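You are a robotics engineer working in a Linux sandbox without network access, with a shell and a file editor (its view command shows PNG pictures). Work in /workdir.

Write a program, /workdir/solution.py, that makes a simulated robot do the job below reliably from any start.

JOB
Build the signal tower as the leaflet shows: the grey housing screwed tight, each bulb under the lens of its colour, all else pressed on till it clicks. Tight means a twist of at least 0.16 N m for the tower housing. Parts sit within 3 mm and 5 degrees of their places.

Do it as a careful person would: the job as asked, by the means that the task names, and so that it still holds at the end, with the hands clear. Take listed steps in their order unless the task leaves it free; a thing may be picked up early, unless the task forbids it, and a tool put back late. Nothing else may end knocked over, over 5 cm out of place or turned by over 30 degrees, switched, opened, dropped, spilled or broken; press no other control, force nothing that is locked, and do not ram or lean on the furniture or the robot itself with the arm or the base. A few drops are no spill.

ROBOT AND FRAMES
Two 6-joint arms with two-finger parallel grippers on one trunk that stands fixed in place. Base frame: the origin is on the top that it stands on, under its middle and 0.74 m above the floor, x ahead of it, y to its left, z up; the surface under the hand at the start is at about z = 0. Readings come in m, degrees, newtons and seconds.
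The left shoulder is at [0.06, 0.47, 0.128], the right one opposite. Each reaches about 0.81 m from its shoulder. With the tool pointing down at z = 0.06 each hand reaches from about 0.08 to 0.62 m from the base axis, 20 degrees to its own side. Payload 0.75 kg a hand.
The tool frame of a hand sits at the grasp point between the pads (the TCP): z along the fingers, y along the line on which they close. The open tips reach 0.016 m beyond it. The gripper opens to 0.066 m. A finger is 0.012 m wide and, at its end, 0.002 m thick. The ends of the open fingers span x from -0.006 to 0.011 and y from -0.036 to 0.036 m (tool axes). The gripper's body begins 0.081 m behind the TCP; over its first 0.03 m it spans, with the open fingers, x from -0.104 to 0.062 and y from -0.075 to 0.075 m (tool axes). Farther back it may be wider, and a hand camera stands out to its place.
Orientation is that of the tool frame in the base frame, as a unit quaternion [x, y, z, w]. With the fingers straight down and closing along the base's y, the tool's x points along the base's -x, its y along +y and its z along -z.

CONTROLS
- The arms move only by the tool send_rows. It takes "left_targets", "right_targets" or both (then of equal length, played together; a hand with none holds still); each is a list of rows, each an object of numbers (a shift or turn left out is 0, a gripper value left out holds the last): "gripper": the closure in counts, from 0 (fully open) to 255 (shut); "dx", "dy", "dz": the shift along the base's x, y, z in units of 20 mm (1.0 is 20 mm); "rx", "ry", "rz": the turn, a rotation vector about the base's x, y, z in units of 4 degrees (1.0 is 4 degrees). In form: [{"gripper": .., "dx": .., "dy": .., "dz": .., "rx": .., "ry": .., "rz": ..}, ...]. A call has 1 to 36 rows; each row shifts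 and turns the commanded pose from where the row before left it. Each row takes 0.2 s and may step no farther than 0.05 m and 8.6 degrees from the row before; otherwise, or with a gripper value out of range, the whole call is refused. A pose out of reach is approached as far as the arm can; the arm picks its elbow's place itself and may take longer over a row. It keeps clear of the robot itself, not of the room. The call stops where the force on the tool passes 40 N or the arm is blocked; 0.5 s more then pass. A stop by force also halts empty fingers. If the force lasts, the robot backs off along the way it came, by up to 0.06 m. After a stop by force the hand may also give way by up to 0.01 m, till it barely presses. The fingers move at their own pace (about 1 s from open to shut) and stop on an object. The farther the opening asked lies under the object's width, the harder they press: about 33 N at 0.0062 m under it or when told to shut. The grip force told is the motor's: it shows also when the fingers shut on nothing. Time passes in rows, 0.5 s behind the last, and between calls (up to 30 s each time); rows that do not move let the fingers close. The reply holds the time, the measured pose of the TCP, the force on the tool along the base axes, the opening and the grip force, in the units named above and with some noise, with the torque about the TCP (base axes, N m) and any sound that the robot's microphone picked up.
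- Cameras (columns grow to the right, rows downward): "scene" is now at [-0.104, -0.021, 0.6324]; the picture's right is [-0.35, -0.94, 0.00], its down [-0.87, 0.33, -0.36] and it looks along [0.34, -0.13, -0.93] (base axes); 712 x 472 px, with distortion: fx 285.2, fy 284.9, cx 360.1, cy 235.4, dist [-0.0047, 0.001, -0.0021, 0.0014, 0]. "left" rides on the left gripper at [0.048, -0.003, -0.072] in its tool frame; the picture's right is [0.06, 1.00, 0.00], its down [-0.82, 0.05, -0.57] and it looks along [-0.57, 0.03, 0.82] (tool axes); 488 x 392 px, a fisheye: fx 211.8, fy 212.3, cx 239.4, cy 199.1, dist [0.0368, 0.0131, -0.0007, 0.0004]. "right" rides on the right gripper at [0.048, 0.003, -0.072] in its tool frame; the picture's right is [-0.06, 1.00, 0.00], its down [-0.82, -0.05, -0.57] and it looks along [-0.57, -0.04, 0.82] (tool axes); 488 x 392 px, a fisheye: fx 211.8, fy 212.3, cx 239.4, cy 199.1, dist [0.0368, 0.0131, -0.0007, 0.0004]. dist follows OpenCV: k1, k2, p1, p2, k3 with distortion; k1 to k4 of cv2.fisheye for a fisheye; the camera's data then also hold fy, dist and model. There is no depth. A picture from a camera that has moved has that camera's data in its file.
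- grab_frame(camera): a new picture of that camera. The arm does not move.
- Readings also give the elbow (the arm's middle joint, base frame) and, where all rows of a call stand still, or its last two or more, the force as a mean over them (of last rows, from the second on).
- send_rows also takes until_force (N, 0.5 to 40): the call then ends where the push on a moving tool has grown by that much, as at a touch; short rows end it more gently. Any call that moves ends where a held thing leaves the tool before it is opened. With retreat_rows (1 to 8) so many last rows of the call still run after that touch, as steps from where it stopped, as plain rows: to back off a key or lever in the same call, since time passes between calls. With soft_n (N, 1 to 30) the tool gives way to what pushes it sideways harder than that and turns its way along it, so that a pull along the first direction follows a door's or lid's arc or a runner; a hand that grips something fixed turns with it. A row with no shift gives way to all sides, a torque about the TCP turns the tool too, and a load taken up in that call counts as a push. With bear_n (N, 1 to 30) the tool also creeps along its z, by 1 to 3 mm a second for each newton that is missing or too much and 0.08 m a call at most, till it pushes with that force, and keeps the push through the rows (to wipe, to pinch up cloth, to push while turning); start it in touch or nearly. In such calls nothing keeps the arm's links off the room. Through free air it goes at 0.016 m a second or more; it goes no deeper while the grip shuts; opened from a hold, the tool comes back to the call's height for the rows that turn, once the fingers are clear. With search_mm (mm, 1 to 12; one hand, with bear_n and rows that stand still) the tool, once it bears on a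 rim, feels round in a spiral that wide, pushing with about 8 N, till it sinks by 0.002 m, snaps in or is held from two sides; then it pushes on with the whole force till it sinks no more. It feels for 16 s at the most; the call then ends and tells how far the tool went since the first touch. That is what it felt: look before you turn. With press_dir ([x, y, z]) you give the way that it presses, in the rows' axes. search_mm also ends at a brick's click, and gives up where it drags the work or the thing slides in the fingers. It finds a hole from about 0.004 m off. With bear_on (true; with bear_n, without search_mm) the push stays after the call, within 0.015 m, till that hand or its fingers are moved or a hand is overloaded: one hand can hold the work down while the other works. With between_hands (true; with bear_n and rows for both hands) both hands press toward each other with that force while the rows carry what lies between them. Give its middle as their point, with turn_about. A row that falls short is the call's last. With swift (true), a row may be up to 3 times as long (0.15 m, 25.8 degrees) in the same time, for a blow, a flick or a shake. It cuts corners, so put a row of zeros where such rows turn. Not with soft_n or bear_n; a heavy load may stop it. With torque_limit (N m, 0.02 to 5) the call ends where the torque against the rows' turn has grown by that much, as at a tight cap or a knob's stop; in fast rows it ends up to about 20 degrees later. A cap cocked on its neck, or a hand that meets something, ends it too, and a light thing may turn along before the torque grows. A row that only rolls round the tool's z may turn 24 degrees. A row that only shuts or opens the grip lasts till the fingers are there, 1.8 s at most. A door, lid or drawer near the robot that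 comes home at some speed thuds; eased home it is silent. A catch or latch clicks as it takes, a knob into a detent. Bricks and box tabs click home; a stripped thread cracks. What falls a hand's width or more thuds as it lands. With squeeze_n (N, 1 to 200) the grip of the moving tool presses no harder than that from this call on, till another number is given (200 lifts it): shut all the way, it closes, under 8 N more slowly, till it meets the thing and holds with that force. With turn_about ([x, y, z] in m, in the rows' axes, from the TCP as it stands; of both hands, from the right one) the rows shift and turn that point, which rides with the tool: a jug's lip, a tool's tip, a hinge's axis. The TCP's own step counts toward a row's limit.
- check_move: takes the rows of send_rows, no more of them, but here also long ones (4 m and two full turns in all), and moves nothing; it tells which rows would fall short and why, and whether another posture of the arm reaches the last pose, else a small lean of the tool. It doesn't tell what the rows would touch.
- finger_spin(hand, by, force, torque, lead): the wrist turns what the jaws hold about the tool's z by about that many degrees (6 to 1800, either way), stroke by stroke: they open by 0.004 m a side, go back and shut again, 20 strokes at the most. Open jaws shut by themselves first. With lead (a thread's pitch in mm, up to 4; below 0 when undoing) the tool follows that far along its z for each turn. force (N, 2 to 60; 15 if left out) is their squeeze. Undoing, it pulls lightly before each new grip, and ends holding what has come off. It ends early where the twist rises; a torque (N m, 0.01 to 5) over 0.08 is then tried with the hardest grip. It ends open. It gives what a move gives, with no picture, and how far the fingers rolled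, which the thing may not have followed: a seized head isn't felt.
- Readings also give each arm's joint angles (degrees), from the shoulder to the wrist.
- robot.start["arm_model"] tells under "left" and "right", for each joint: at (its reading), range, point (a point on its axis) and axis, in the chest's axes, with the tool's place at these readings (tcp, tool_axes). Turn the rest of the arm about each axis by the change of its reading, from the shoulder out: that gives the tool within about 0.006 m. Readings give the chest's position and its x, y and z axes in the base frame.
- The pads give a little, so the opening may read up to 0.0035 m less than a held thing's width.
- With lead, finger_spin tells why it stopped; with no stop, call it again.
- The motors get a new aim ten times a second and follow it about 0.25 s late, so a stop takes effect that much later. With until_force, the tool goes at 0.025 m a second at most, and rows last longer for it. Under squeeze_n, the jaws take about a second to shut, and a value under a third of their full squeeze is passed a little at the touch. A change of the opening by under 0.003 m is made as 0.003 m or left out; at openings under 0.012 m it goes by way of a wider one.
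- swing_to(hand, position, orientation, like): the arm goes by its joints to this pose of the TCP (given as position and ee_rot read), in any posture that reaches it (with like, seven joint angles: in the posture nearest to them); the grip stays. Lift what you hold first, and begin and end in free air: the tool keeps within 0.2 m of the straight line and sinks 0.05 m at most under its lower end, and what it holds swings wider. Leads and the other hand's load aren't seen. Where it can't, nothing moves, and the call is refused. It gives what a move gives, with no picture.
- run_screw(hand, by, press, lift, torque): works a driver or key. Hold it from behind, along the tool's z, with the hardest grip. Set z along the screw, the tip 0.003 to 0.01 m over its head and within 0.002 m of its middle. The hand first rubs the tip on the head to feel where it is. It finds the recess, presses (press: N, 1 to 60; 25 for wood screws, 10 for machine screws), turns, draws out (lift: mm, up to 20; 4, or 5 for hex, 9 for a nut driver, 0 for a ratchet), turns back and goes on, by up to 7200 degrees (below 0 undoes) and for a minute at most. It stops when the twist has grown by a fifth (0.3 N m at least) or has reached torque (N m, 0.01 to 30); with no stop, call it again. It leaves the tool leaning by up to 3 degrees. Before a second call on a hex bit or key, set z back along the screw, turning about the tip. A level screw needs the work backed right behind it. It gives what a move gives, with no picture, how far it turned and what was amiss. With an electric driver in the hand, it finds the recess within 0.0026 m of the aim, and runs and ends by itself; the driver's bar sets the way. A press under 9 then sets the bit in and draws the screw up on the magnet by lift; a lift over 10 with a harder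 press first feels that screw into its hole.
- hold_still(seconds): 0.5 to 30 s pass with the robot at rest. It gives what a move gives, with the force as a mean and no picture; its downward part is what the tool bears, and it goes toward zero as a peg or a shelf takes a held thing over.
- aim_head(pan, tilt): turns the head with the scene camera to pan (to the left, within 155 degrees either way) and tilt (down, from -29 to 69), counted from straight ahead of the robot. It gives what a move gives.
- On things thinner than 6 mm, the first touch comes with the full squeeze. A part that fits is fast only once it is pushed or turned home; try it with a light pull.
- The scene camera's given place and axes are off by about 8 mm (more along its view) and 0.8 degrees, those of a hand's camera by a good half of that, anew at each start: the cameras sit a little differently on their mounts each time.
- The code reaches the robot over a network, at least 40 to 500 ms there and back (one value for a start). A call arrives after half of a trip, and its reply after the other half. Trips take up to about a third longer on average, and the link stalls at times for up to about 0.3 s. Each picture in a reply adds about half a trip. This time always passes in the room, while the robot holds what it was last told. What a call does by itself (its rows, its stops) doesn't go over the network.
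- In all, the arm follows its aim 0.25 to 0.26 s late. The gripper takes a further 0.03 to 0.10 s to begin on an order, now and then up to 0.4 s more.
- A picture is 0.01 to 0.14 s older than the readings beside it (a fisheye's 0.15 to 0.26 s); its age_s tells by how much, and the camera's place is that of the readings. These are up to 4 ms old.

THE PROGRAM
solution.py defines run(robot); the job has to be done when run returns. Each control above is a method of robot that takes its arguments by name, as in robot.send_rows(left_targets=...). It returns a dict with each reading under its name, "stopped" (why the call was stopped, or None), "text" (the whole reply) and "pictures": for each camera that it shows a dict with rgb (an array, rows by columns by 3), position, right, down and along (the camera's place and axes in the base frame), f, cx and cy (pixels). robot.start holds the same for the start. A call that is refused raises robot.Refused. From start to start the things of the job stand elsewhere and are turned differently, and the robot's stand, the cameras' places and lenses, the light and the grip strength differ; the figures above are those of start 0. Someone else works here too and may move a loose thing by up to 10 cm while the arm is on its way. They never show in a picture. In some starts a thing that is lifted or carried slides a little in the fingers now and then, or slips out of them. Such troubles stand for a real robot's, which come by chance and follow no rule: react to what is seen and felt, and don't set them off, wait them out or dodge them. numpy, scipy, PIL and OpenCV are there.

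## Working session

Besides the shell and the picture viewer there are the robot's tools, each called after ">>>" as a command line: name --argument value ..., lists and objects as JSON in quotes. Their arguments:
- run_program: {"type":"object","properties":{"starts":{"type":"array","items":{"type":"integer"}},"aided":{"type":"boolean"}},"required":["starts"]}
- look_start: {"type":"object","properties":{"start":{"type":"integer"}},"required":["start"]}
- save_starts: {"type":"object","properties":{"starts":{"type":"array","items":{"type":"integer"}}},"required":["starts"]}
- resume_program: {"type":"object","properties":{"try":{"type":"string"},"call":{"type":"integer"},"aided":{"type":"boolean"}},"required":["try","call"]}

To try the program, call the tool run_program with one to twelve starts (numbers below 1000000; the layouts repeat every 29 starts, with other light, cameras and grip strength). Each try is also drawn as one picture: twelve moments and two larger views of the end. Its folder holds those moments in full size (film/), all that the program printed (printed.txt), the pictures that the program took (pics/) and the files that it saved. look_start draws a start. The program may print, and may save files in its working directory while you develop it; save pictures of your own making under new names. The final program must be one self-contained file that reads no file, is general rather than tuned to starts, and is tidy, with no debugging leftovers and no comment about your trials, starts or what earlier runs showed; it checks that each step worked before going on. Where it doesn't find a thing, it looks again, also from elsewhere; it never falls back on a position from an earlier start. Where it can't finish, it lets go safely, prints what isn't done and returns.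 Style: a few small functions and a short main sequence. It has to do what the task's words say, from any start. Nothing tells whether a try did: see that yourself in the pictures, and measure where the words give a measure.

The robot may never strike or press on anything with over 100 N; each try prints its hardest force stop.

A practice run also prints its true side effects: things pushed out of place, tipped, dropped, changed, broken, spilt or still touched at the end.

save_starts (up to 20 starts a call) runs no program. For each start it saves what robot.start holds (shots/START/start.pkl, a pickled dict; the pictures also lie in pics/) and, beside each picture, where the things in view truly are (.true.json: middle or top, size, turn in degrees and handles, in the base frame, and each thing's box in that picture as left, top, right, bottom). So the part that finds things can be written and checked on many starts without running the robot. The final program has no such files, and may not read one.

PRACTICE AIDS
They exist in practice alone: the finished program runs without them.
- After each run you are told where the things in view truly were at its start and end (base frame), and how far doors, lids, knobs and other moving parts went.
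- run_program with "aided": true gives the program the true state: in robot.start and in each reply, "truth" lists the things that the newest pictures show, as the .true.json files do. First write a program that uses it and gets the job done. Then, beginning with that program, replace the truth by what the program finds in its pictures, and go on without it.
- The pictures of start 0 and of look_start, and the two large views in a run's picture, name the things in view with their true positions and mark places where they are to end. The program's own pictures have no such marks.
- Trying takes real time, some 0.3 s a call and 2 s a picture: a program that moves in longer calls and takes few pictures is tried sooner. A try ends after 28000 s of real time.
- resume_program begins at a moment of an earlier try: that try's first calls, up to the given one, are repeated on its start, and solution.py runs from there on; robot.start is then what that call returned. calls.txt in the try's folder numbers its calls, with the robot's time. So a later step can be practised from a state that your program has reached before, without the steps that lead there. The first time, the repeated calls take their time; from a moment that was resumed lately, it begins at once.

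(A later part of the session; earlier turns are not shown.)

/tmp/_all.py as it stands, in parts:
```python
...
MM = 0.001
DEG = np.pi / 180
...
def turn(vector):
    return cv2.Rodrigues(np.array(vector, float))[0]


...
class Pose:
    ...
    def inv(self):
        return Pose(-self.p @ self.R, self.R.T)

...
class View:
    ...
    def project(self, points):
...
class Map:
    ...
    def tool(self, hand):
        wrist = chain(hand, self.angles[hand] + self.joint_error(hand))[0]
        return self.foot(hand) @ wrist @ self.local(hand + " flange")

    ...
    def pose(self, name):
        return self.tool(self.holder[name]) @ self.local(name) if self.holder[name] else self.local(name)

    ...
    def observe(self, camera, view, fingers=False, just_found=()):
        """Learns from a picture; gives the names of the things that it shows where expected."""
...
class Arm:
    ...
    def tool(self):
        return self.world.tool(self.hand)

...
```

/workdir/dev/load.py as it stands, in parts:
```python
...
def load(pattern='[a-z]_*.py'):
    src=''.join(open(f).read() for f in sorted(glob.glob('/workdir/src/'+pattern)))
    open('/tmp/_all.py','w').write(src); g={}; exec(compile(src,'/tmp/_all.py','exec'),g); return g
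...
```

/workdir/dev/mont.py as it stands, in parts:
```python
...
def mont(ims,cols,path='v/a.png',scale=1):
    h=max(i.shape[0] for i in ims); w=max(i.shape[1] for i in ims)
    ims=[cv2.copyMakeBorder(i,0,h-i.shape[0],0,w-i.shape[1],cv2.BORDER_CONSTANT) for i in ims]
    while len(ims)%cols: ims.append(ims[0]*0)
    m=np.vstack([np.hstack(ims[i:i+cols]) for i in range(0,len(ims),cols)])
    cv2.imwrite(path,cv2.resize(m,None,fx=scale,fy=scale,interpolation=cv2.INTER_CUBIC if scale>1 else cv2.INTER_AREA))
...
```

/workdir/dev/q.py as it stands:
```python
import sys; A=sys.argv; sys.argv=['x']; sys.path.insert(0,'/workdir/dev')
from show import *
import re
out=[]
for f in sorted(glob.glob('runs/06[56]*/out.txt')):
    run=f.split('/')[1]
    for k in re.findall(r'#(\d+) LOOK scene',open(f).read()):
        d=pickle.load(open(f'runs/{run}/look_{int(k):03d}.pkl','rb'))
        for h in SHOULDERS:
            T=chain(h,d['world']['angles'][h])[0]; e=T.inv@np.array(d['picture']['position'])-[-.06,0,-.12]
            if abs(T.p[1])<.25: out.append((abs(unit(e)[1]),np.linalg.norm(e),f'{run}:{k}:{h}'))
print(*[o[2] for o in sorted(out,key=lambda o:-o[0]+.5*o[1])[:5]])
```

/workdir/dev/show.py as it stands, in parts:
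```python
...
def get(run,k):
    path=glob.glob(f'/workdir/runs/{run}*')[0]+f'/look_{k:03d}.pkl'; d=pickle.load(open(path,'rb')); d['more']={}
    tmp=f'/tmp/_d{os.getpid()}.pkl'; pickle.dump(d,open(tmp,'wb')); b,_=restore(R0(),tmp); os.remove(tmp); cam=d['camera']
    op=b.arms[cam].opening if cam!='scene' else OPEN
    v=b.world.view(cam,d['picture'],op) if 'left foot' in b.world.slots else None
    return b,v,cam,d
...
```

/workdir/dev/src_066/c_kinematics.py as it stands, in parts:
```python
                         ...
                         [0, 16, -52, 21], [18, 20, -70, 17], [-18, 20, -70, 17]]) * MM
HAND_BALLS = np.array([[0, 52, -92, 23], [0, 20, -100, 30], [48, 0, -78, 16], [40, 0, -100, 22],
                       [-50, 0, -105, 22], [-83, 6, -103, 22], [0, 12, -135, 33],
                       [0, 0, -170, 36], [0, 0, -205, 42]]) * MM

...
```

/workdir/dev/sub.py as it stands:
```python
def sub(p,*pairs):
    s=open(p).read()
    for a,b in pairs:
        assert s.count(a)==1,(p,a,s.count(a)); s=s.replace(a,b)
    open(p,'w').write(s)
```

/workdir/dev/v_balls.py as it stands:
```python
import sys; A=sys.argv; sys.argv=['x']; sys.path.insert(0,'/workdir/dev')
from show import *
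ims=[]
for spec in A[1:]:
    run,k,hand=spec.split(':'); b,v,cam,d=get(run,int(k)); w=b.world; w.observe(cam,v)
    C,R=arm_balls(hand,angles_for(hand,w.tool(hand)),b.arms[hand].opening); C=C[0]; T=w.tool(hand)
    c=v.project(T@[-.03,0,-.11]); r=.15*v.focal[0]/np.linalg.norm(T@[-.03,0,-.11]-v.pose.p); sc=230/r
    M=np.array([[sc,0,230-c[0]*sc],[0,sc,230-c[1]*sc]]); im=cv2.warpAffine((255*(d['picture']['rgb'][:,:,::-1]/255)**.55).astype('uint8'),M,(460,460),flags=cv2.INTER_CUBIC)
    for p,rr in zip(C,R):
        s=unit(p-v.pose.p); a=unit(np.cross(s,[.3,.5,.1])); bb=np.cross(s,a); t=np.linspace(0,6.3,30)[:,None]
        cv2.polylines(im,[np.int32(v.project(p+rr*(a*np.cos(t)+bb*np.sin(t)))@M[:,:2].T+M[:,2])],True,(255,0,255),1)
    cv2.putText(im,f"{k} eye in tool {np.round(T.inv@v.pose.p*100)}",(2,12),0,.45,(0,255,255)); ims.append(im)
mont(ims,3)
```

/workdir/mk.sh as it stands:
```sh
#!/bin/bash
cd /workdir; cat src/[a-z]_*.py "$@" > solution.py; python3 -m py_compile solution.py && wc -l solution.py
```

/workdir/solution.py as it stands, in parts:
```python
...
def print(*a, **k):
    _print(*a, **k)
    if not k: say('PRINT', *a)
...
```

```bash
cd /workdir; cat > dev/v_grid.py <<'EOF'
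import sys; A=sys.argv; sys.argv=['x']; sys.path.insert(0,'/workdir/dev')
from show import *
ims=[]
BOX=eval(A[1])
for spec in A[2:]:
    run,k,hand=spec.split(':'); b,v,cam,d=get(run,int(k)); w=b.world; w.observe(cam,v)
    T=w.tool(hand)
    c=v.project(T@[-.04,0,-.11]); r=.11*v.focal[0]/np.linalg.norm(T@[-.04,0,-.11]-v.pose.p); sc=230/r
    M=np.array([[sc,0,230-c[0]*sc],[0,sc,230-c[1]*sc]]); im=cv2.warpAffine((255*(d['picture']['rgb'][:,:,::-1]/255)**.55).astype('uint8'),M,(460,460),flags=cv2.INTER_CUBIC)
    for box in BOX:
        P=np.array([[x,y,z] for x in box[0] for y in box[1] for z in box[2]])*MM
        Q=np.int32(v.project(T@P)@M[:,:2].T+M[:,2])
        for i in range(8):
            for j in (1,2,4):
                if not i&j: cv2.line(im,tuple(map(int,Q[i])),tuple(map(int,Q[i|j])),(255,0,255),1)
    cv2.putText(im,f"{k} eye in tool {np.round(T.inv@v.pose.p*100)}",(2,12),0,.45,(0,255,255)); ims.append(im)
mont(ims,3)
EOF
python3 dev/v_grid.py "[[(-104,-60),(-22,22),(-126,-82)]]" 066_start2185:382:left $(python3 dev/q.py)
```

```text
(no output)
```

View /workdir/v/a.png

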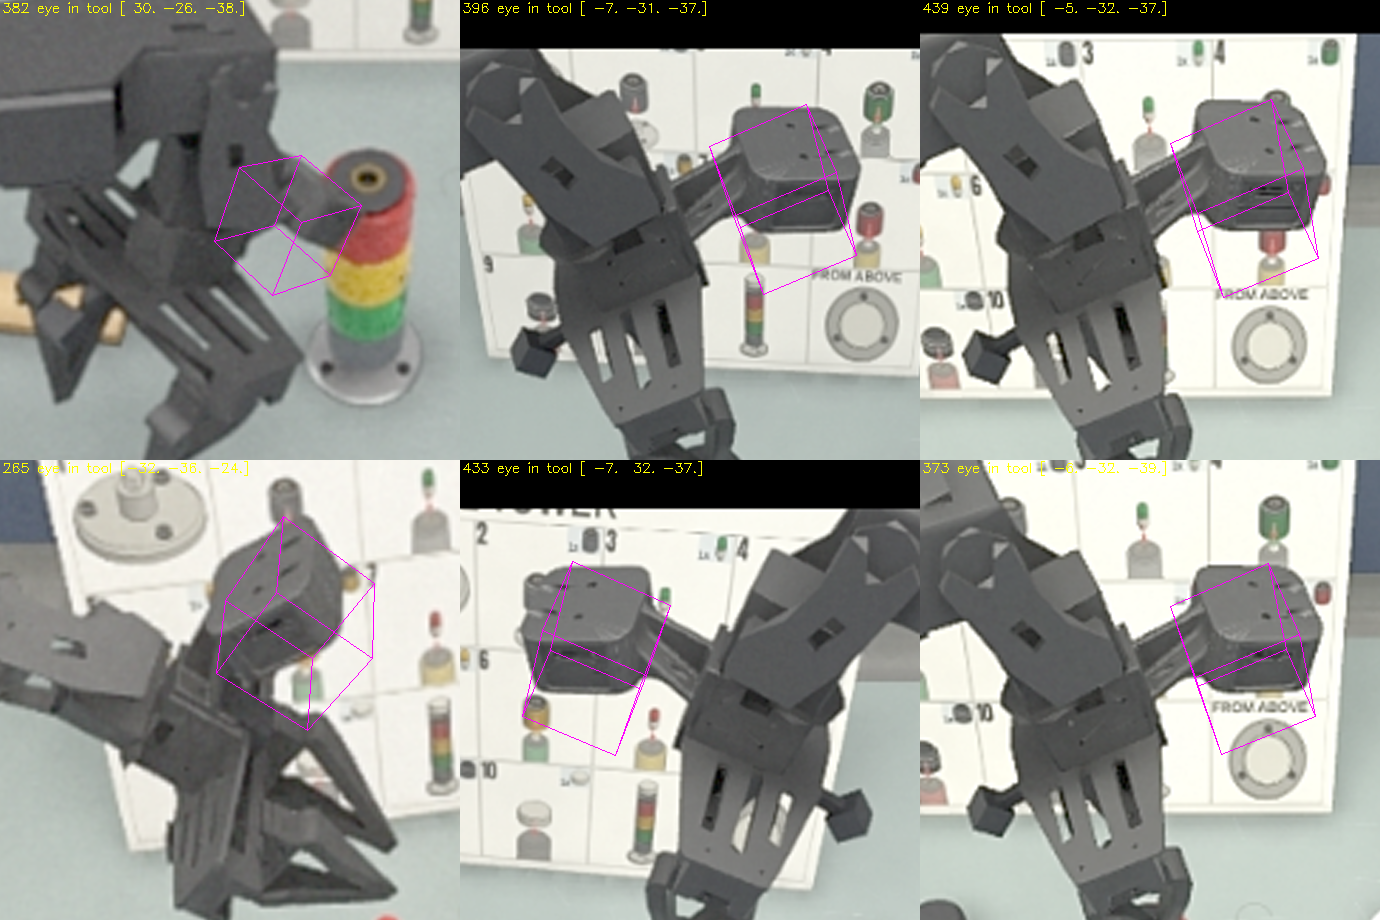

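```bash
cd /workdir; python3 - <<'EOF'
import sys; sys.path.insert(0,'dev')
from sub import sub
sub('dev/v_grid.py',("P=np.array([[x,y,z] for x in box[0] for y in box[1] for z in box[2]])*MM","P=(np.array([[x,y,z] for x in box[0] for y in box[1] for z in box[2]])@turn([0,25*DEG,0]).T+[-82.5,0,-104.6])*MM"))
EOF
python3 dev/v_grid.py "[[(-22,22),(-22,22),(-38,0)]]" 066_start2185:382:left $(python3 dev/q.py)
```

```text
(no output)
```

View /workdir/v/a.png

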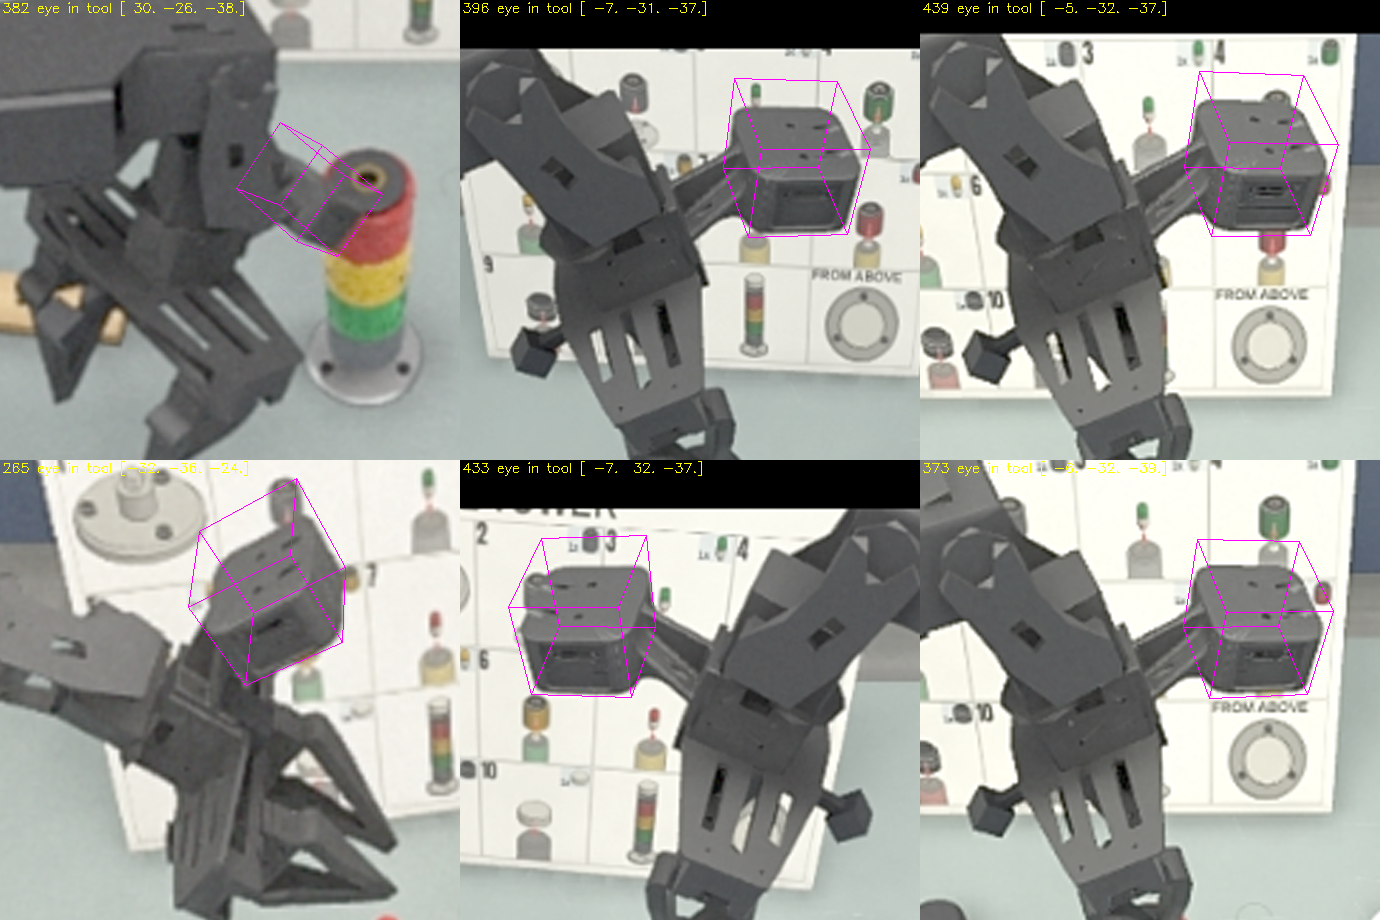

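```bash
cd /workdir; python3 - <<'EOF'
import sys; sys.path.insert(0,'dev')
from sub import sub
sub('src/c_kinematics.py',("""HAND_BALLS = np.array([[0, 52, -92, 23], [0, 20, -100, 30], [48, 0, -78, 16], [40, 0, -100, 22],
                       [-50, 0, -105, 22], [-83, 6, -103, 22], [0, 12, -135, 33],
""","""HAND_BALLS = np.array([[0, 54, -93, 25], [0, 20, -100, 30], [48, 0, -78, 16], [40, 0, -100, 22],
                       [-48, 0, -118, 22], [-80, 9, -121, 19], [-96, 9, -113, 19], [0, 12, -135, 33],
"""))
EOF
python3 dev/v_balls.py 066_start2185:382:left $(python3 dev/q.py)
```

```text
(no output)
```

View /workdir/v/a.png

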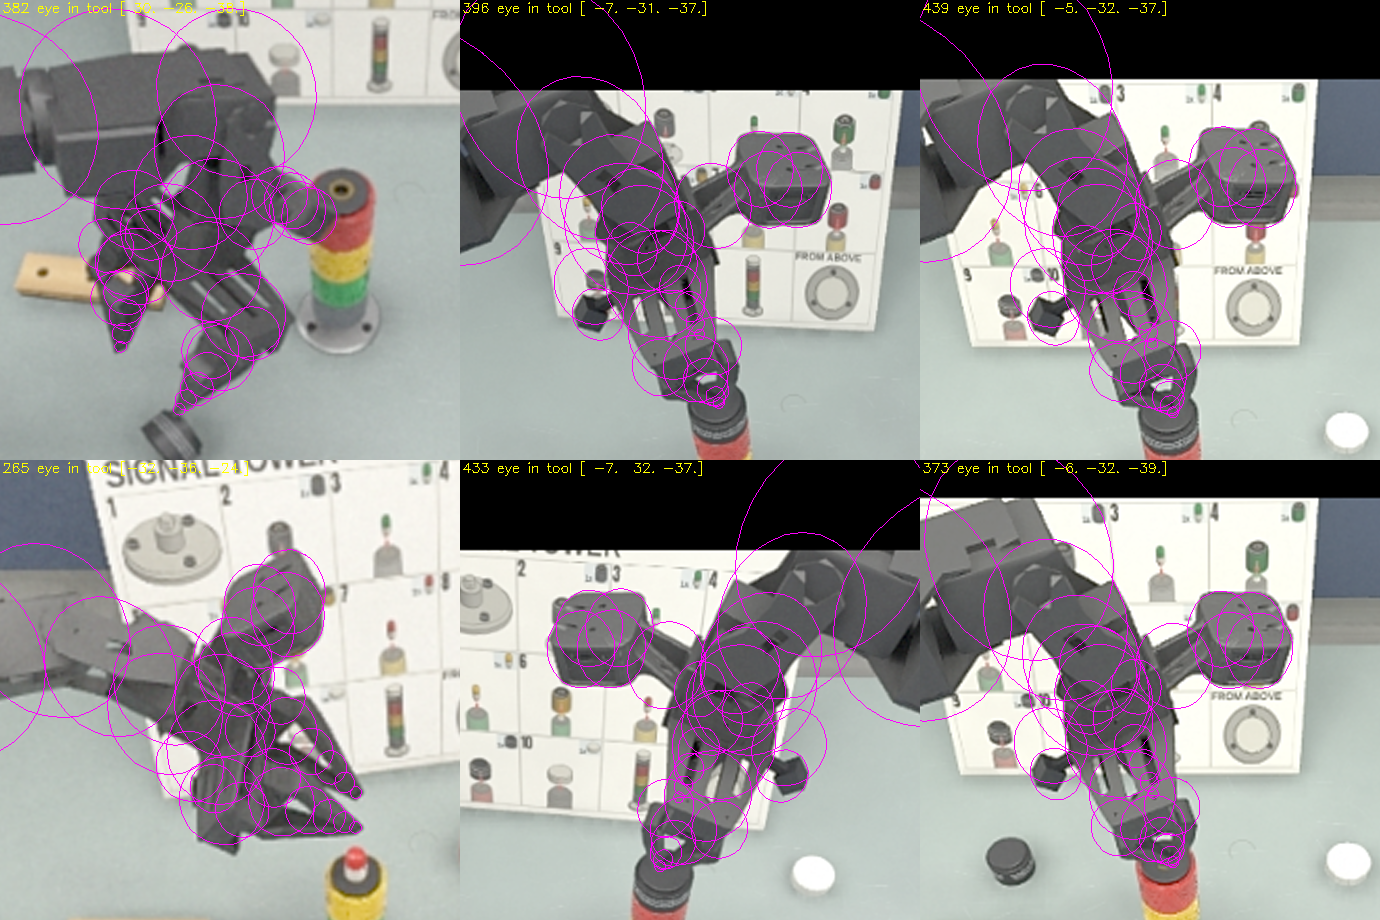

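```bash
cd /workdir; sed -e 's/@turn(\[0,25\*DEG,0\]).T+\[-82.5,0,-104.6\]//' -e 's/\[-.04,0,-.11\]/[0,0,-.08]/g' dev/v_grid.py > dev/v_grid2.py; python3 dev/v_grid2.py "[[(-20,20),(-75,75),(-106,-72)]]" 066_start2185:382:left $(python3 dev/q.py)
```

```text
(no output)
```

View /workdir/v/a.png

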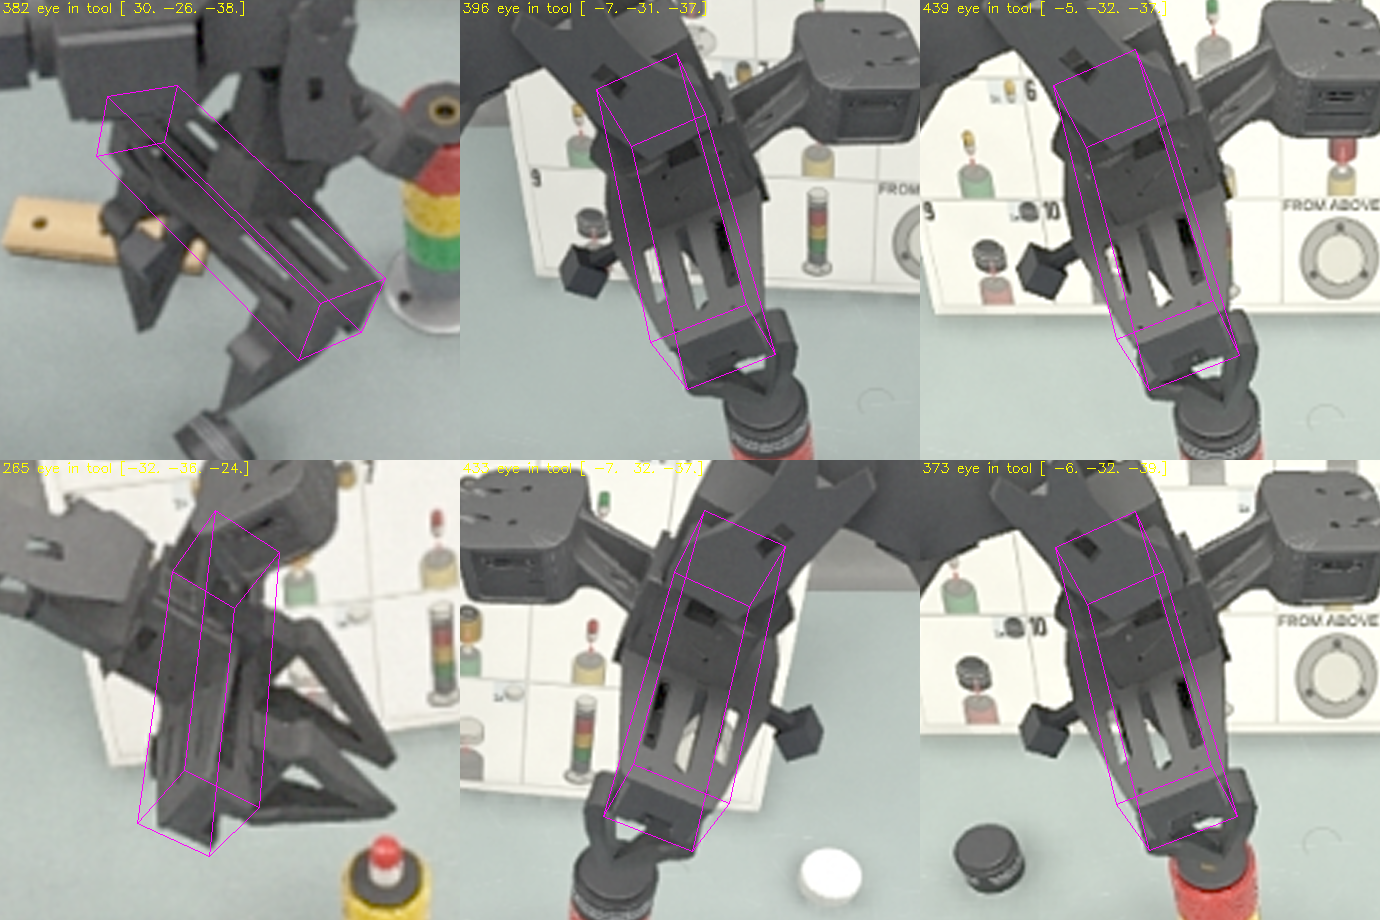

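```bash
cd /workdir; python3 - <<'EOF'
import sys; sys.path.insert(0,'dev')
from sub import sub
sub('src/c_kinematics.py',("""HAND_BALLS = np.array([[0, 54, -93, 25], [0, 20, -100, 30], [48, 0, -78, 16], [40, 0, -100, 22],
                       [-48, 0, -118, 22], [-80, 9, -121, 19], [-96, 9, -113, 19], [0, 12, -135, 33],
                       [0, 0, -170, 36], [0, 0, -205, 42]]) * MM
""","""HAND_BALLS = np.array([[11, 64, -91, 15], [-11, 64, -91, 15], [0, 46, -92, 24], [0, 20, -100, 30],
                       [48, 0, -78, 16], [40, 0, -100, 22], [-48, 0, -118, 22], [-80, 9, -121, 19],
                       [-96, 9, -113, 19], [0, 12, -135, 33], [0, 0, -170, 36], [0, 0, -205, 42]]) * MM
"""))
EOF
cat dev/t_plan.py; cat dev/t_roll.py; cat dev/t_moved.py; nproc
```

```text
import sys; sys.path.insert(0,'dev'); from load import *
import numpy as np,time,os
g=load('[a-f]_*.py'); globals().update(g)
ORDER=["green lens","yellow lens","red lens","housing","buzzer","cover","base","green bulb","yellow bulb","red bulb"]
def tname(n): return 'tower '+n if n in('housing','buzzer','cover') else n
def layout(s):
    st=pickle.load(open(f'shots/{s}/start.pkl','rb')); m=Map(st); v=m.view('scene',st['pictures']['scene']); T={}
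    for c in ('left','right','scene'): T.update({t['name']:t for t in json.load(open(f'shots/{s}/pics/000_{c}.true.json'))['things']})
    L=find_leaflet(v); found=[]
    for n in ORDER:
        sc,p=hunt(v,n,found,L)
        if sc>0.6: found.append((n,p))
    F=dict(found); off=np.median([T[tname(n)]['centre'][:2]-middle_of(n,p)[:2] for n,p in found if tname(n) in T],axis=0)
    P={'base':standing(F['base'].p[:2]+off)}
    for n in ORDER:
        if tname(n) in T:
            t=T[tname(n)]
            P[n]=lying(n,t['centre'],bearing(F[n].axis) if n in F else 0) if is_bulb(n) else standing(t['centre'])
    t=T.get('signal tower leaflet'); fixed=robot_posts()+[[b[0]+off[0],b[1]+off[1],*b[2:]] for b in find_block(v)[0]]
    if t:
        a=(t['yaw']+90)*DEG; back=np.array([np.cos(a),np.sin(a)]); fixed+=leaflet_posts(Leaflet(np.array(t['centre'][:2])-back*0.096,np.array([-back[1],back[0]]),back,0.21))
    return {n:(p.p,p.R) for n,p in P.items()},fixed
if not os.path.exists('dev/layouts.pkl'): pickle.dump([layout(s) for s in range(29)],open('dev/layouts.pkl','wb'))
LAY=pickle.load(open('dev/layouts.pkl','rb'))
SEATS={"housing":22,"green bulb":60.3,"green lens":62,"yellow bulb":100.3,"yellow lens":102,"red bulb":140.3,"red lens":142,"buzzer":182,"cover":208}
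PARK=np.array([0,-25,110,0,95,0])*DEG
for s in eval(sys.argv[1]):
    P,fixed=LAY[s]; P={n:Pose(*v) for n,v in P.items()}; tower=['base']; out=[]; t0=time.time()
    P['base']=P['base'].moved(np.array(eval(os.environ.get('OFF','[0,0,0]')))*MM)
    for n,z in SEATS.items():
        seat=Pose([*P['base'].p[:2],z*MM])
        for k in range(3):
            if n not in P: out.append(n+' ?'); break
            posts=np.array(fixed+[part_post(a,p) for a,p in P.items() if a!=n]); off=np.array(fixed+[part_post(a,p) for a,p in P.items() if a!=n and a not in tower])
            pl=plan_move(n,P[n],seat,{h:posts for h in SHOULDERS},{h:off for h in SHOULDERS},{h:PARK for h in SHOULDERS},{})
            if not np.isfinite(pl.cost): out.append('**%s FAIL**'%n); break
            out.append('%s%d%s%s%s'%(pl.hand[0],pl.slant,'T'*int(pl.opening<opening_for(n)),'(%.0f)'%pl.cost if pl.cost>3.2 and not pl.stage else '','>' if pl.stage else ''))
            if not pl.stage: break
            P[n]=pl.stage
        P[n]=seat; tower.append(n)
    print(s,np.round(P['base'].p[:2],2),' '.join(out).replace('> ','>'),'%.0fs'%(time.time()-t0))
# a big part falls, lies or stands upside down, rolls till it meets something: is there a chain of moves to the seat?
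import sys; sys.path.insert(0,'dev'); from load import *
import numpy as np,time,os
g=load('[a-i]_*.py'); globals().update(g)
LAY=pickle.load(open('dev/layouts.pkl','rb'))
def surface(n,p):
    a=np.arange(16)*np.pi/8; return p@np.array([[.025*np.cos(x),.025*np.sin(x),z] for x in a for z in np.linspace(0,height_of(n)-.004,4)])
def cases(rng):
  while True:
    s=rng.integers(29); P,fixed=LAY[s]; P={n:Pose(*v) for n,v in P.items()}
    n=rng.choice([n for n in SEATS if n in P and not is_bulb(n)]); tower=['base']
    for m in SEATS:
        if m==n: break
        P[m]=Pose([*P['base'].p[:2],SEATS[m]]); tower.append(m)
    tags=['fixed']*len(fixed)+[a for a in P if a!=n]
    real=np.array(fixed+[part_post(a,p) for a,p in P.items() if a!=n]); real[tags.index('base'),2]=.035
    def gaps(p): return np.array([gap_to(q[None],surface(n,p)[None],0)[0] for q in real])
    c=P[n].p+(P['base'].p-P[n].p)*rng.choice([0,rng.random()])+rng.normal(size=3)*.03; h=rng.uniform(0,2*np.pi)
    flip=rng.random()<(.9 if n=='cover' else .25); p=turned_over(n,standing(c)) if flip else lying(n,c,h,ON_COLLAR if n!='cover' and rng.random()<.2 else np.pi/2)
    if gaps(p).min()<.001: continue
    for _ in range(0 if flip else rng.integers(70)):
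        q=p.moved(.004*np.array([-np.sin(h),np.cos(h),0]))
        if gap_to(real,surface(n,q)[None],0)[0]<.001: break
        p=q
    c=middle_of(n,p); P[n]=p; G=gaps(p)
    if c[0]>.6 or abs(c[1])>.6 or c[0]<-.1: continue
    k=G.argmin(); tag=tags[k]
    if tag=='fixed': tag='robot' if k<len(robot_posts()) else 'block' if real[k,2]<.012 else 'leaflet'
    if tag in tower: tag='tower'
    yield s,n,P,fixed,tower,(kind_of(tag) if G.min()<.012 else 'free'),flip
def posts_for(hand,fixed,P,*but):
    o='left' if hand=='right' else 'right'; C,R=arm_balls(o,PARK)
    return np.array(fixed+[part_post(a,p) for a,p in P.items() if a not in but]+[[x,y,r,z-r,z+r] for (x,y,z),r in zip(C[0],R)])
def chain_of(n,P,fixed,tower):
    P=dict(P); out=[]
    for _ in range(7):
        pl=plan_move(n,P[n],Pose([*P['base'].p[:2],SEATS[n]]),{h:posts_for(h,fixed,P,n) for h in SHOULDERS},{h:posts_for(h,fixed,P,n,*tower) for h in SHOULDERS},{h:PARK for h in SHOULDERS},{})
        if pl.hand is None: return out+['STUCK']
        out.append(f"{pl.hand[0]}{pl.slant if not isinstance(pl.slant,tuple) else 'E'}:{pl.cost:.0f}")
        if not pl.stage: return out
        P[n]=pl.stage
    return out+['LOOP']
if __name__=='__main__':
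    from collections import Counter
    T=Counter(); keep=[]
    for (s,n,P,fixed,tower,tag,flip),_ in zip(cases(np.random.default_rng(int(sys.argv[1]))),range(int(sys.argv[2]))):
        t0=time.time(); o=chain_of(n,P,fixed,tower); bad=o[-1] in('STUCK','LOOP'); T[len(o) if not bad else o[-1]]+=1
        if bad or len(sys.argv)>3: print(s,n,'U' if flip else 'S',tag,np.round(middle_of(n,P[n])[:2],2),*o,f'{time.time()-t0:.0f}s',flush=True)
        if bad: keep.append((s,n,{a:(p.p,p.R) for a,p in P.items()},fixed,tower,tag))
    print(T); pickle.dump(keep,open(f'dev/roll_{sys.argv[1]}.pkl','wb'))
# a loose part is put at a random place 5-10 cm off (or rolled against something): is there a grasp?
import sys; sys.path.insert(0,'dev'); from load import *
import numpy as np,time,os
g=load('[a-i]_*.py'); globals().update(g)
LAY=pickle.load(open('dev/layouts.pkl','rb'))
rng=np.random.default_rng(int(sys.argv[1])); N=int(sys.argv[2]); touch=len(sys.argv)>3
def balls(n,p):
    r=radius_of(n); h=height_of(n)
    return (p@np.array([[0,0,r*.6],[0,0,h/2],[0,0,h-r]]) if is_bulb(n) else (p@np.array([[0,0,0.01]]))),(np.array([.005,r,r]) if is_bulb(n) else np.array([r]))
def cases():
  while True:
    s=rng.integers(29); P,fixed=LAY[s]; P={n:Pose(*v) for n,v in P.items()}
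    names=[n for n in SEATS if n in P]; n=rng.choice(names); tower=['base']
    for m in SEATS:
        if m==n: break
        P[m]=Pose([*P['base'].p[:2],SEATS[m]]); tower.append(m)
    a=rng.uniform(0,2*np.pi); d=rng.uniform(.05,.1); c=middle_of(n,P[n])+d*np.array([np.cos(a),np.sin(a),0])
    P[n]=lying(n,c,rng.uniform(0,2*np.pi)) if is_bulb(n) else standing(c)
    tags=['fixed']*len(fixed)+[a for a in P if a!=n]
    posts=np.array(fixed+[part_post(a,p) for a,p in P.items() if a!=n])
    real=posts.copy(); real[tags.index('base'),2]=.04
    C,R=balls(n,P[n]); gaps=np.array([gap_to(q[None],C[None],R)[0] for q in real])
    if gaps.min()<0.001 or touch and gaps.min()>.008 or c[0]>0.5 or abs(c[1])>.55: continue
    k=gaps.argmin(); tag=tags[k]
    if tag=='fixed': tag='robot' if k<len(robot_posts()) else 'block' if posts[k,2]<.012 else 'leaflet'
    if tag in tower: tag='tower'
    yield s,n,P,fixed,tower,posts,tag,gaps.min()
if __name__=='__main__':
    from collections import Counter
    tot,bad=Counter(),Counter(); keep=[]
    for (s,n,P,fixed,tower,posts,tag,gap),_ in zip(cases(),range(N)):
        takes={h:grasps(h,n,P[n],posts,PARK,{}) for h in SHOULDERS}
        best=min([o.cost for h in takes for o in takes[h].values()],default=np.inf)
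        key=('bulb' if is_bulb(n) else 'other'); tot[key]+=1
        if best>7:
            bad[key,kind_of(tag),'none' if best==np.inf else 'tight']+=1; keep.append((s,n,{a:(p.p,p.R) for a,p in P.items()},fixed,tower,tag,gap,best))
    print(tot); [print(k,v) for k,v in sorted(bad.items())]
    pickle.dump(keep,open(f'dev/stuck_{sys.argv[1]}.pkl','wb'))
2
```

```bash
cd /workdir; export OMP_NUM_THREADS=1 OPENBLAS_NUM_THREADS=1; cat dev/load.py; (python3 dev/t_plan.py "range(29)" > /tmp/plan_new.txt) & (mkdir -p /tmp/old && cd /tmp/old && rm -rf src dev && cp -r /workdir/dev/src_066 src && mkdir dev && cp /workdir/dev/{layouts.pkl,t_plan.py} dev/ && sed 's#/workdir/src#/tmp/old/src#g' /workdir/dev/load.py > dev/load.py && python3 dev/t_plan.py "range(29)" > /tmp/plan_old.txt); wait; paste -d'\n' /tmp/plan_old.txt /tmp/plan_new.txt
```

```text
import glob,sys,pickle,json
def load(pattern='[a-z]_*.py'):
    src=''.join(open(f).read() for f in sorted(glob.glob('/workdir/src/'+pattern)))
    open('/tmp/_all.py','w').write(src); g={}; exec(compile(src,'/tmp/_all.py','exec'),g); return g
def draw(view,edges_list,size=None,sc=2,box=None):
    import cv2,numpy as np
    im=(255*np.clip(view.image[:,:,::-1]*.62,0,1)**.8).astype('uint8')
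    im[view.hidden>0]=im[view.hidden>0]//2+np.array([60,0,0],'uint8')
    if size:
        uv=np.vstack([e.pixels for e in edges_list]); c=(uv.max(0)+uv.min(0))/2; sc=size/((uv.max(0)-uv.min(0)).max()*1.25)
        M=np.array([[sc,0,size/2-c[0]*sc],[0,sc,size/2-c[1]*sc]]); out=(size,size)
    else:
        box=box or (0,0,im.shape[1],im.shape[0]); M=np.array([[sc,0,-box[0]*sc],[0,sc,-box[1]*sc]],float); out=(int((box[2]-box[0])*sc),int((box[3]-box[1])*sc))
    im=cv2.warpAffine(im,M,out,flags=cv2.INTER_CUBIC)
    for e in edges_list:
        for u in e.pixels@M[:,:2].T+M[:,2]: cv2.circle(im,(int(round(u[0])),int(round(u[1]))),1,(255,0,255),-1)
    return im
0 [ 0.17 -0.05] r0 l-58 r30 l-52 l-15 l-58 r-15 l30 r-15 0s
0 [ 0.17 -0.05] r0 l-58 r30 l-52 l-15 l58 r-15 l30 r-15 1s
1 [0.27 0.  ] r0 l90>l58 r-15 l58 l-15 l58 r15 l30 r-30 1s
1 [0.27 0.  ] r0 l90>l58 r-15 l58 l-15 l58 r15 l30 r-30 1s
2 [0.12 0.1 ] l0 l70>l58 l0 r58 l-15 l110>l58 l-15 l15 r30 1s
2 [0.12 0.1 ] l0 l70>l58 l0 r58 l-15 l110>l58 l-15 l15 r30 1s
3 [ 0.27 -0.  ] l0 l-70>l-58 r-15 l58 r-15 l-58 r-30 l15 l-30 0s
3 [ 0.27 -0.  ] l0 l-70>r58 r-15 l58 r-15 l-58 r-30 l15 l-30 1s
4 [0.22 0.05] l0 l-45(4) l0 l58 l0 l58 l-15 l15 r30 1s
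4 [0.22 0.05] l0 l-45(4) l0 l-58 l0 l58 l-15 l15 r30 1s
5 [0.17 0.1 ] l-45>l0 l58 l0 l58 l-15 l-52 l-15 l0 l-30 1s
5 [0.17 0.1 ] l-45>l0 l58 l0 l90>l58 l-15 l-52 l-15 l0 l-30 1s
6 [0.22 0.15] l0 l70>l58 r45 l58 l0 l58 l-15 l0 l0 1s
6 [0.22 0.15] l0 l70>l58 r45 l58 l0 l58 l-15 l0 l0 1s
7 [0.27 0.  ] r0 l-58 r-15 l-58 l15 l110>r58 l-30 l15 r30 1s
7 [0.27 0.  ] r0 l-58 r-15 l-58 l15 l110>r58 l-30 l15 r15 1s
8 [ 0.07 -0.05] r0 l58 r0 r110>r-52 l30 l58 r-15 l-30 r-15 1s
8 [ 0.07 -0.05] r0 l58 r0 r110>r-52 l30 l58 r-15 l-30 r-15 1s
9 [ 0.22 -0.05] r0 r58 r0 r58 l15 l110>l-52 r-15 r0 r-15 1s
9 [ 0.22 -0.05] r0 r58 r0 r58 l15 l110>l-52 r-15 r0 r-15 1s
10 [ 0.27 -0.  ] r-15>r0 r58 r-15 r58 l-15 l-52 l15 r-30 r30 0s
10 [ 0.27 -0.  ] r-15>r0 r58 r-15 r58 l-15 l45 l15 r-30 r30 0s
11 [0.22 0.05] l0 l-70>r58 r-15 l-110>r58 l0 l90>l58 l15 l-15 r-30 1s
11 [0.22 0.05] l0 l-70>l58 r-15 l-110>r58 l0 l90>l58 l15 l-15 r-30 1s
12 [0.17 0.05] r0 l90>l58 r-15 l-58(5) l0 l-58 l-15 l30 r30 1s
12 [0.17 0.05] r0 l90>r58 r-15 l-58(5) l0 l58 l-15 l30 r30 2s
13 [0.22 0.15] l0 l58 r45 l58 l-15 l58 l-15 l0 r-45 0s
13 [0.22 0.15] l0 l58 r45 l58 l-15 l58 l-15 l0 r-45 0s
14 [0.17 0.1 ] l0 l58 l-30 l-45T(6) l0 l-52 l0 l15 r30 1s
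14 [0.17 0.1 ] l0 l58 l-30 l-45T(6) l0 l-52 l0 l15 r30 1s
15 [0.12 0.05] l0 l-128>r-52 r15 l-58 r-15 l90>l58 l-15 l15 r-30 2s
15 [0.12 0.05] l0 l-128>r-52 r15 l-58 r-15 l90>l58 l-15 l15 r-30 2s
16 [ 0.17 -0.  ] l0 l-90>l-58 r-15 l-58 r-15 l58 r-15 l15 l-15 1s
16 [ 0.17 -0.  ] l0 l-90>l-58 r-15 l-58 r-15 l58 r-15 l15 l-15 1s
17 [0.22 0.05] r0 r-90>l52 r-15 l-52 l0 l-58 l0 l0 r30 0s
17 [0.22 0.05] r0 r90>l58 r-15 l-52 l0 l-58 l0 l0 r30 1s
18 [0.22 0.15] l0 l58 r45 r128>l52 l15 l90>l58 l-15 l0 l0 1s
18 [0.22 0.15] l0 l-58 r45 l-128>r-52 l15 l90>l58 l-15 l0 l0 1s
19 [0.27 0.1 ] l0 l58 r-30 l-52 l0 l-58 l-30 l15 l-45 0s
19 [0.27 0.1 ] l0 l-58 r-30 l-58 l0 l-90>l58 l-30 l15 l-45 0s
20 [ 0.17 -0.1 ] r0 l-52 r-15 l90>l-52 l30 r110>l52 r-15 r-15 r15 1s
20 [ 0.17 -0.1 ] r0 l-52 r15 l90>l-52 l30 r110>l52 r0 r-15 r15 1s
21 [0.17 0.01] r0 l-58 r0 l-58 l-15 l-52 r-15 l-15 r-15 0s
21 [0.17 0.01] r0 l-58 r0 l-58 l-15 l-52 r-15 r-15 r-15 0s
22 [0.17 0.15] l0 l58 l-30 l58 l15 l110>r-52 l-15 l0 l0 1s
22 [0.17 0.15] l0 l58 l-30 l58 l15 l110>r-52 l-15 l0 l0 1s
23 [0.27 0.1 ] l0 l-90>l58 l15 l-58 l0 l58 r-45 l0 l-45 0s
23 [0.27 0.1 ] l0 l-90>l58 l0 l-52 l0 l52 r-45 l0 l-45 1s
24 [0.27 0.1 ] r0>l0 l-52 r30 l90>r-52 l-15 l58 l0 l-15 l-15 1s
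24 [0.27 0.1 ] r0>l0 l-52 r30 l90>r-52 l-15 l58 l0 l-15 l-15 1s
25 [0.17 0.1 ] r0>l0 l-58 l0 l58(3) l0 l58 l0 l0 l-30 1s
25 [0.17 0.1 ] r0>l0 l-58 l0 l58(3) l0 l58 l0 l0 l-30 1s
26 [0.12 0.1 ] r-52>l0 l52 r-30 l58(4) l0 l-52 l-15 l15 r30 1s
26 [0.12 0.1 ] r-52>l0 l52 r-30 l58(4) l0 l-52 l-15 l15 r30 1s
27 [0.12 0.05] r0 l-45 r-15 l58 l0 r58 l0 l15 r-30 0s
27 [0.12 0.05] r0 l-45 r-15 l58 l0 r58 l0 l15 r-30 0s
28 [0.27 0.1 ] r0>l0 l58 r30 l110>r-52 l30 l90>l58 l0 l-15 r-45 1s
28 [0.27 0.1 ] r0>l0 l58 r30 l-110>r58 l30 l90>l58 l0 l-15 r-45 1s
```

```bash
cd /workdir; export OMP_NUM_THREADS=1 OPENBLAS_NUM_THREADS=1; (timeout 500 python3 dev/t_roll.py 3 40 > /tmp/r3.txt &  timeout 500 python3 dev/t_moved.py 1 1500 > /tmp/m1.txt; wait); cat /tmp/r3.txt /tmp/m1.txt; ./mk.sh; awk 'length>120' solution.py; python3 - <<'EOF'
import ast,re
s=open('/workdir/solution.py').read(); t=ast.parse(s)
names=set()
for n in ast.walk(t):
    if isinstance(n,(ast.FunctionDef,ast.ClassDef)): names.add(n.name)
for n in t.body:
    if isinstance(n,ast.Assign):
        for x in ast.walk(n):
            if isinstance(x,ast.Name) and isinstance(x.ctx,ast.Store): names.add(x.id)
    if isinstance(n,(ast.Import,ast.ImportFrom)):
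        for a in n.names: names.add(a.asname or a.name)
print([n for n in names if len(re.findall(r'\b'+n+r'\b',s))<2])
print(sorted([(n.end_lineno-n.lineno+1,n.name) for n in ast.walk(t) if isinstance(n,ast.FunctionDef)])[-8:])
EOF
python3 -m pyflakes solution.py 2>&1 | head
```

```text
7 yellow lens S free [0.04 0.32] STUCK 3s
Counter({3: 25, 2: 14, 'STUCK': 1})
Counter({'other': 1029, 'bulb': 471})
('bulb', 'block', 'tight') 1
('bulb', 'leaflet', 'tight') 1
('bulb', 'robot', 'none') 1
('bulb', 'tower', 'none') 1
2066 solution.py
['__matmul__', 'run', '__getattr__']
[(23, 'observe'), (24, 'fit'), (24, 'follow_slip'), (24, 'press_again'), (27, 'measure'), (30, 'outline'), (31, 'screw_on'), (35, 'hunt')]
python3.13: No module named pyflakes
```

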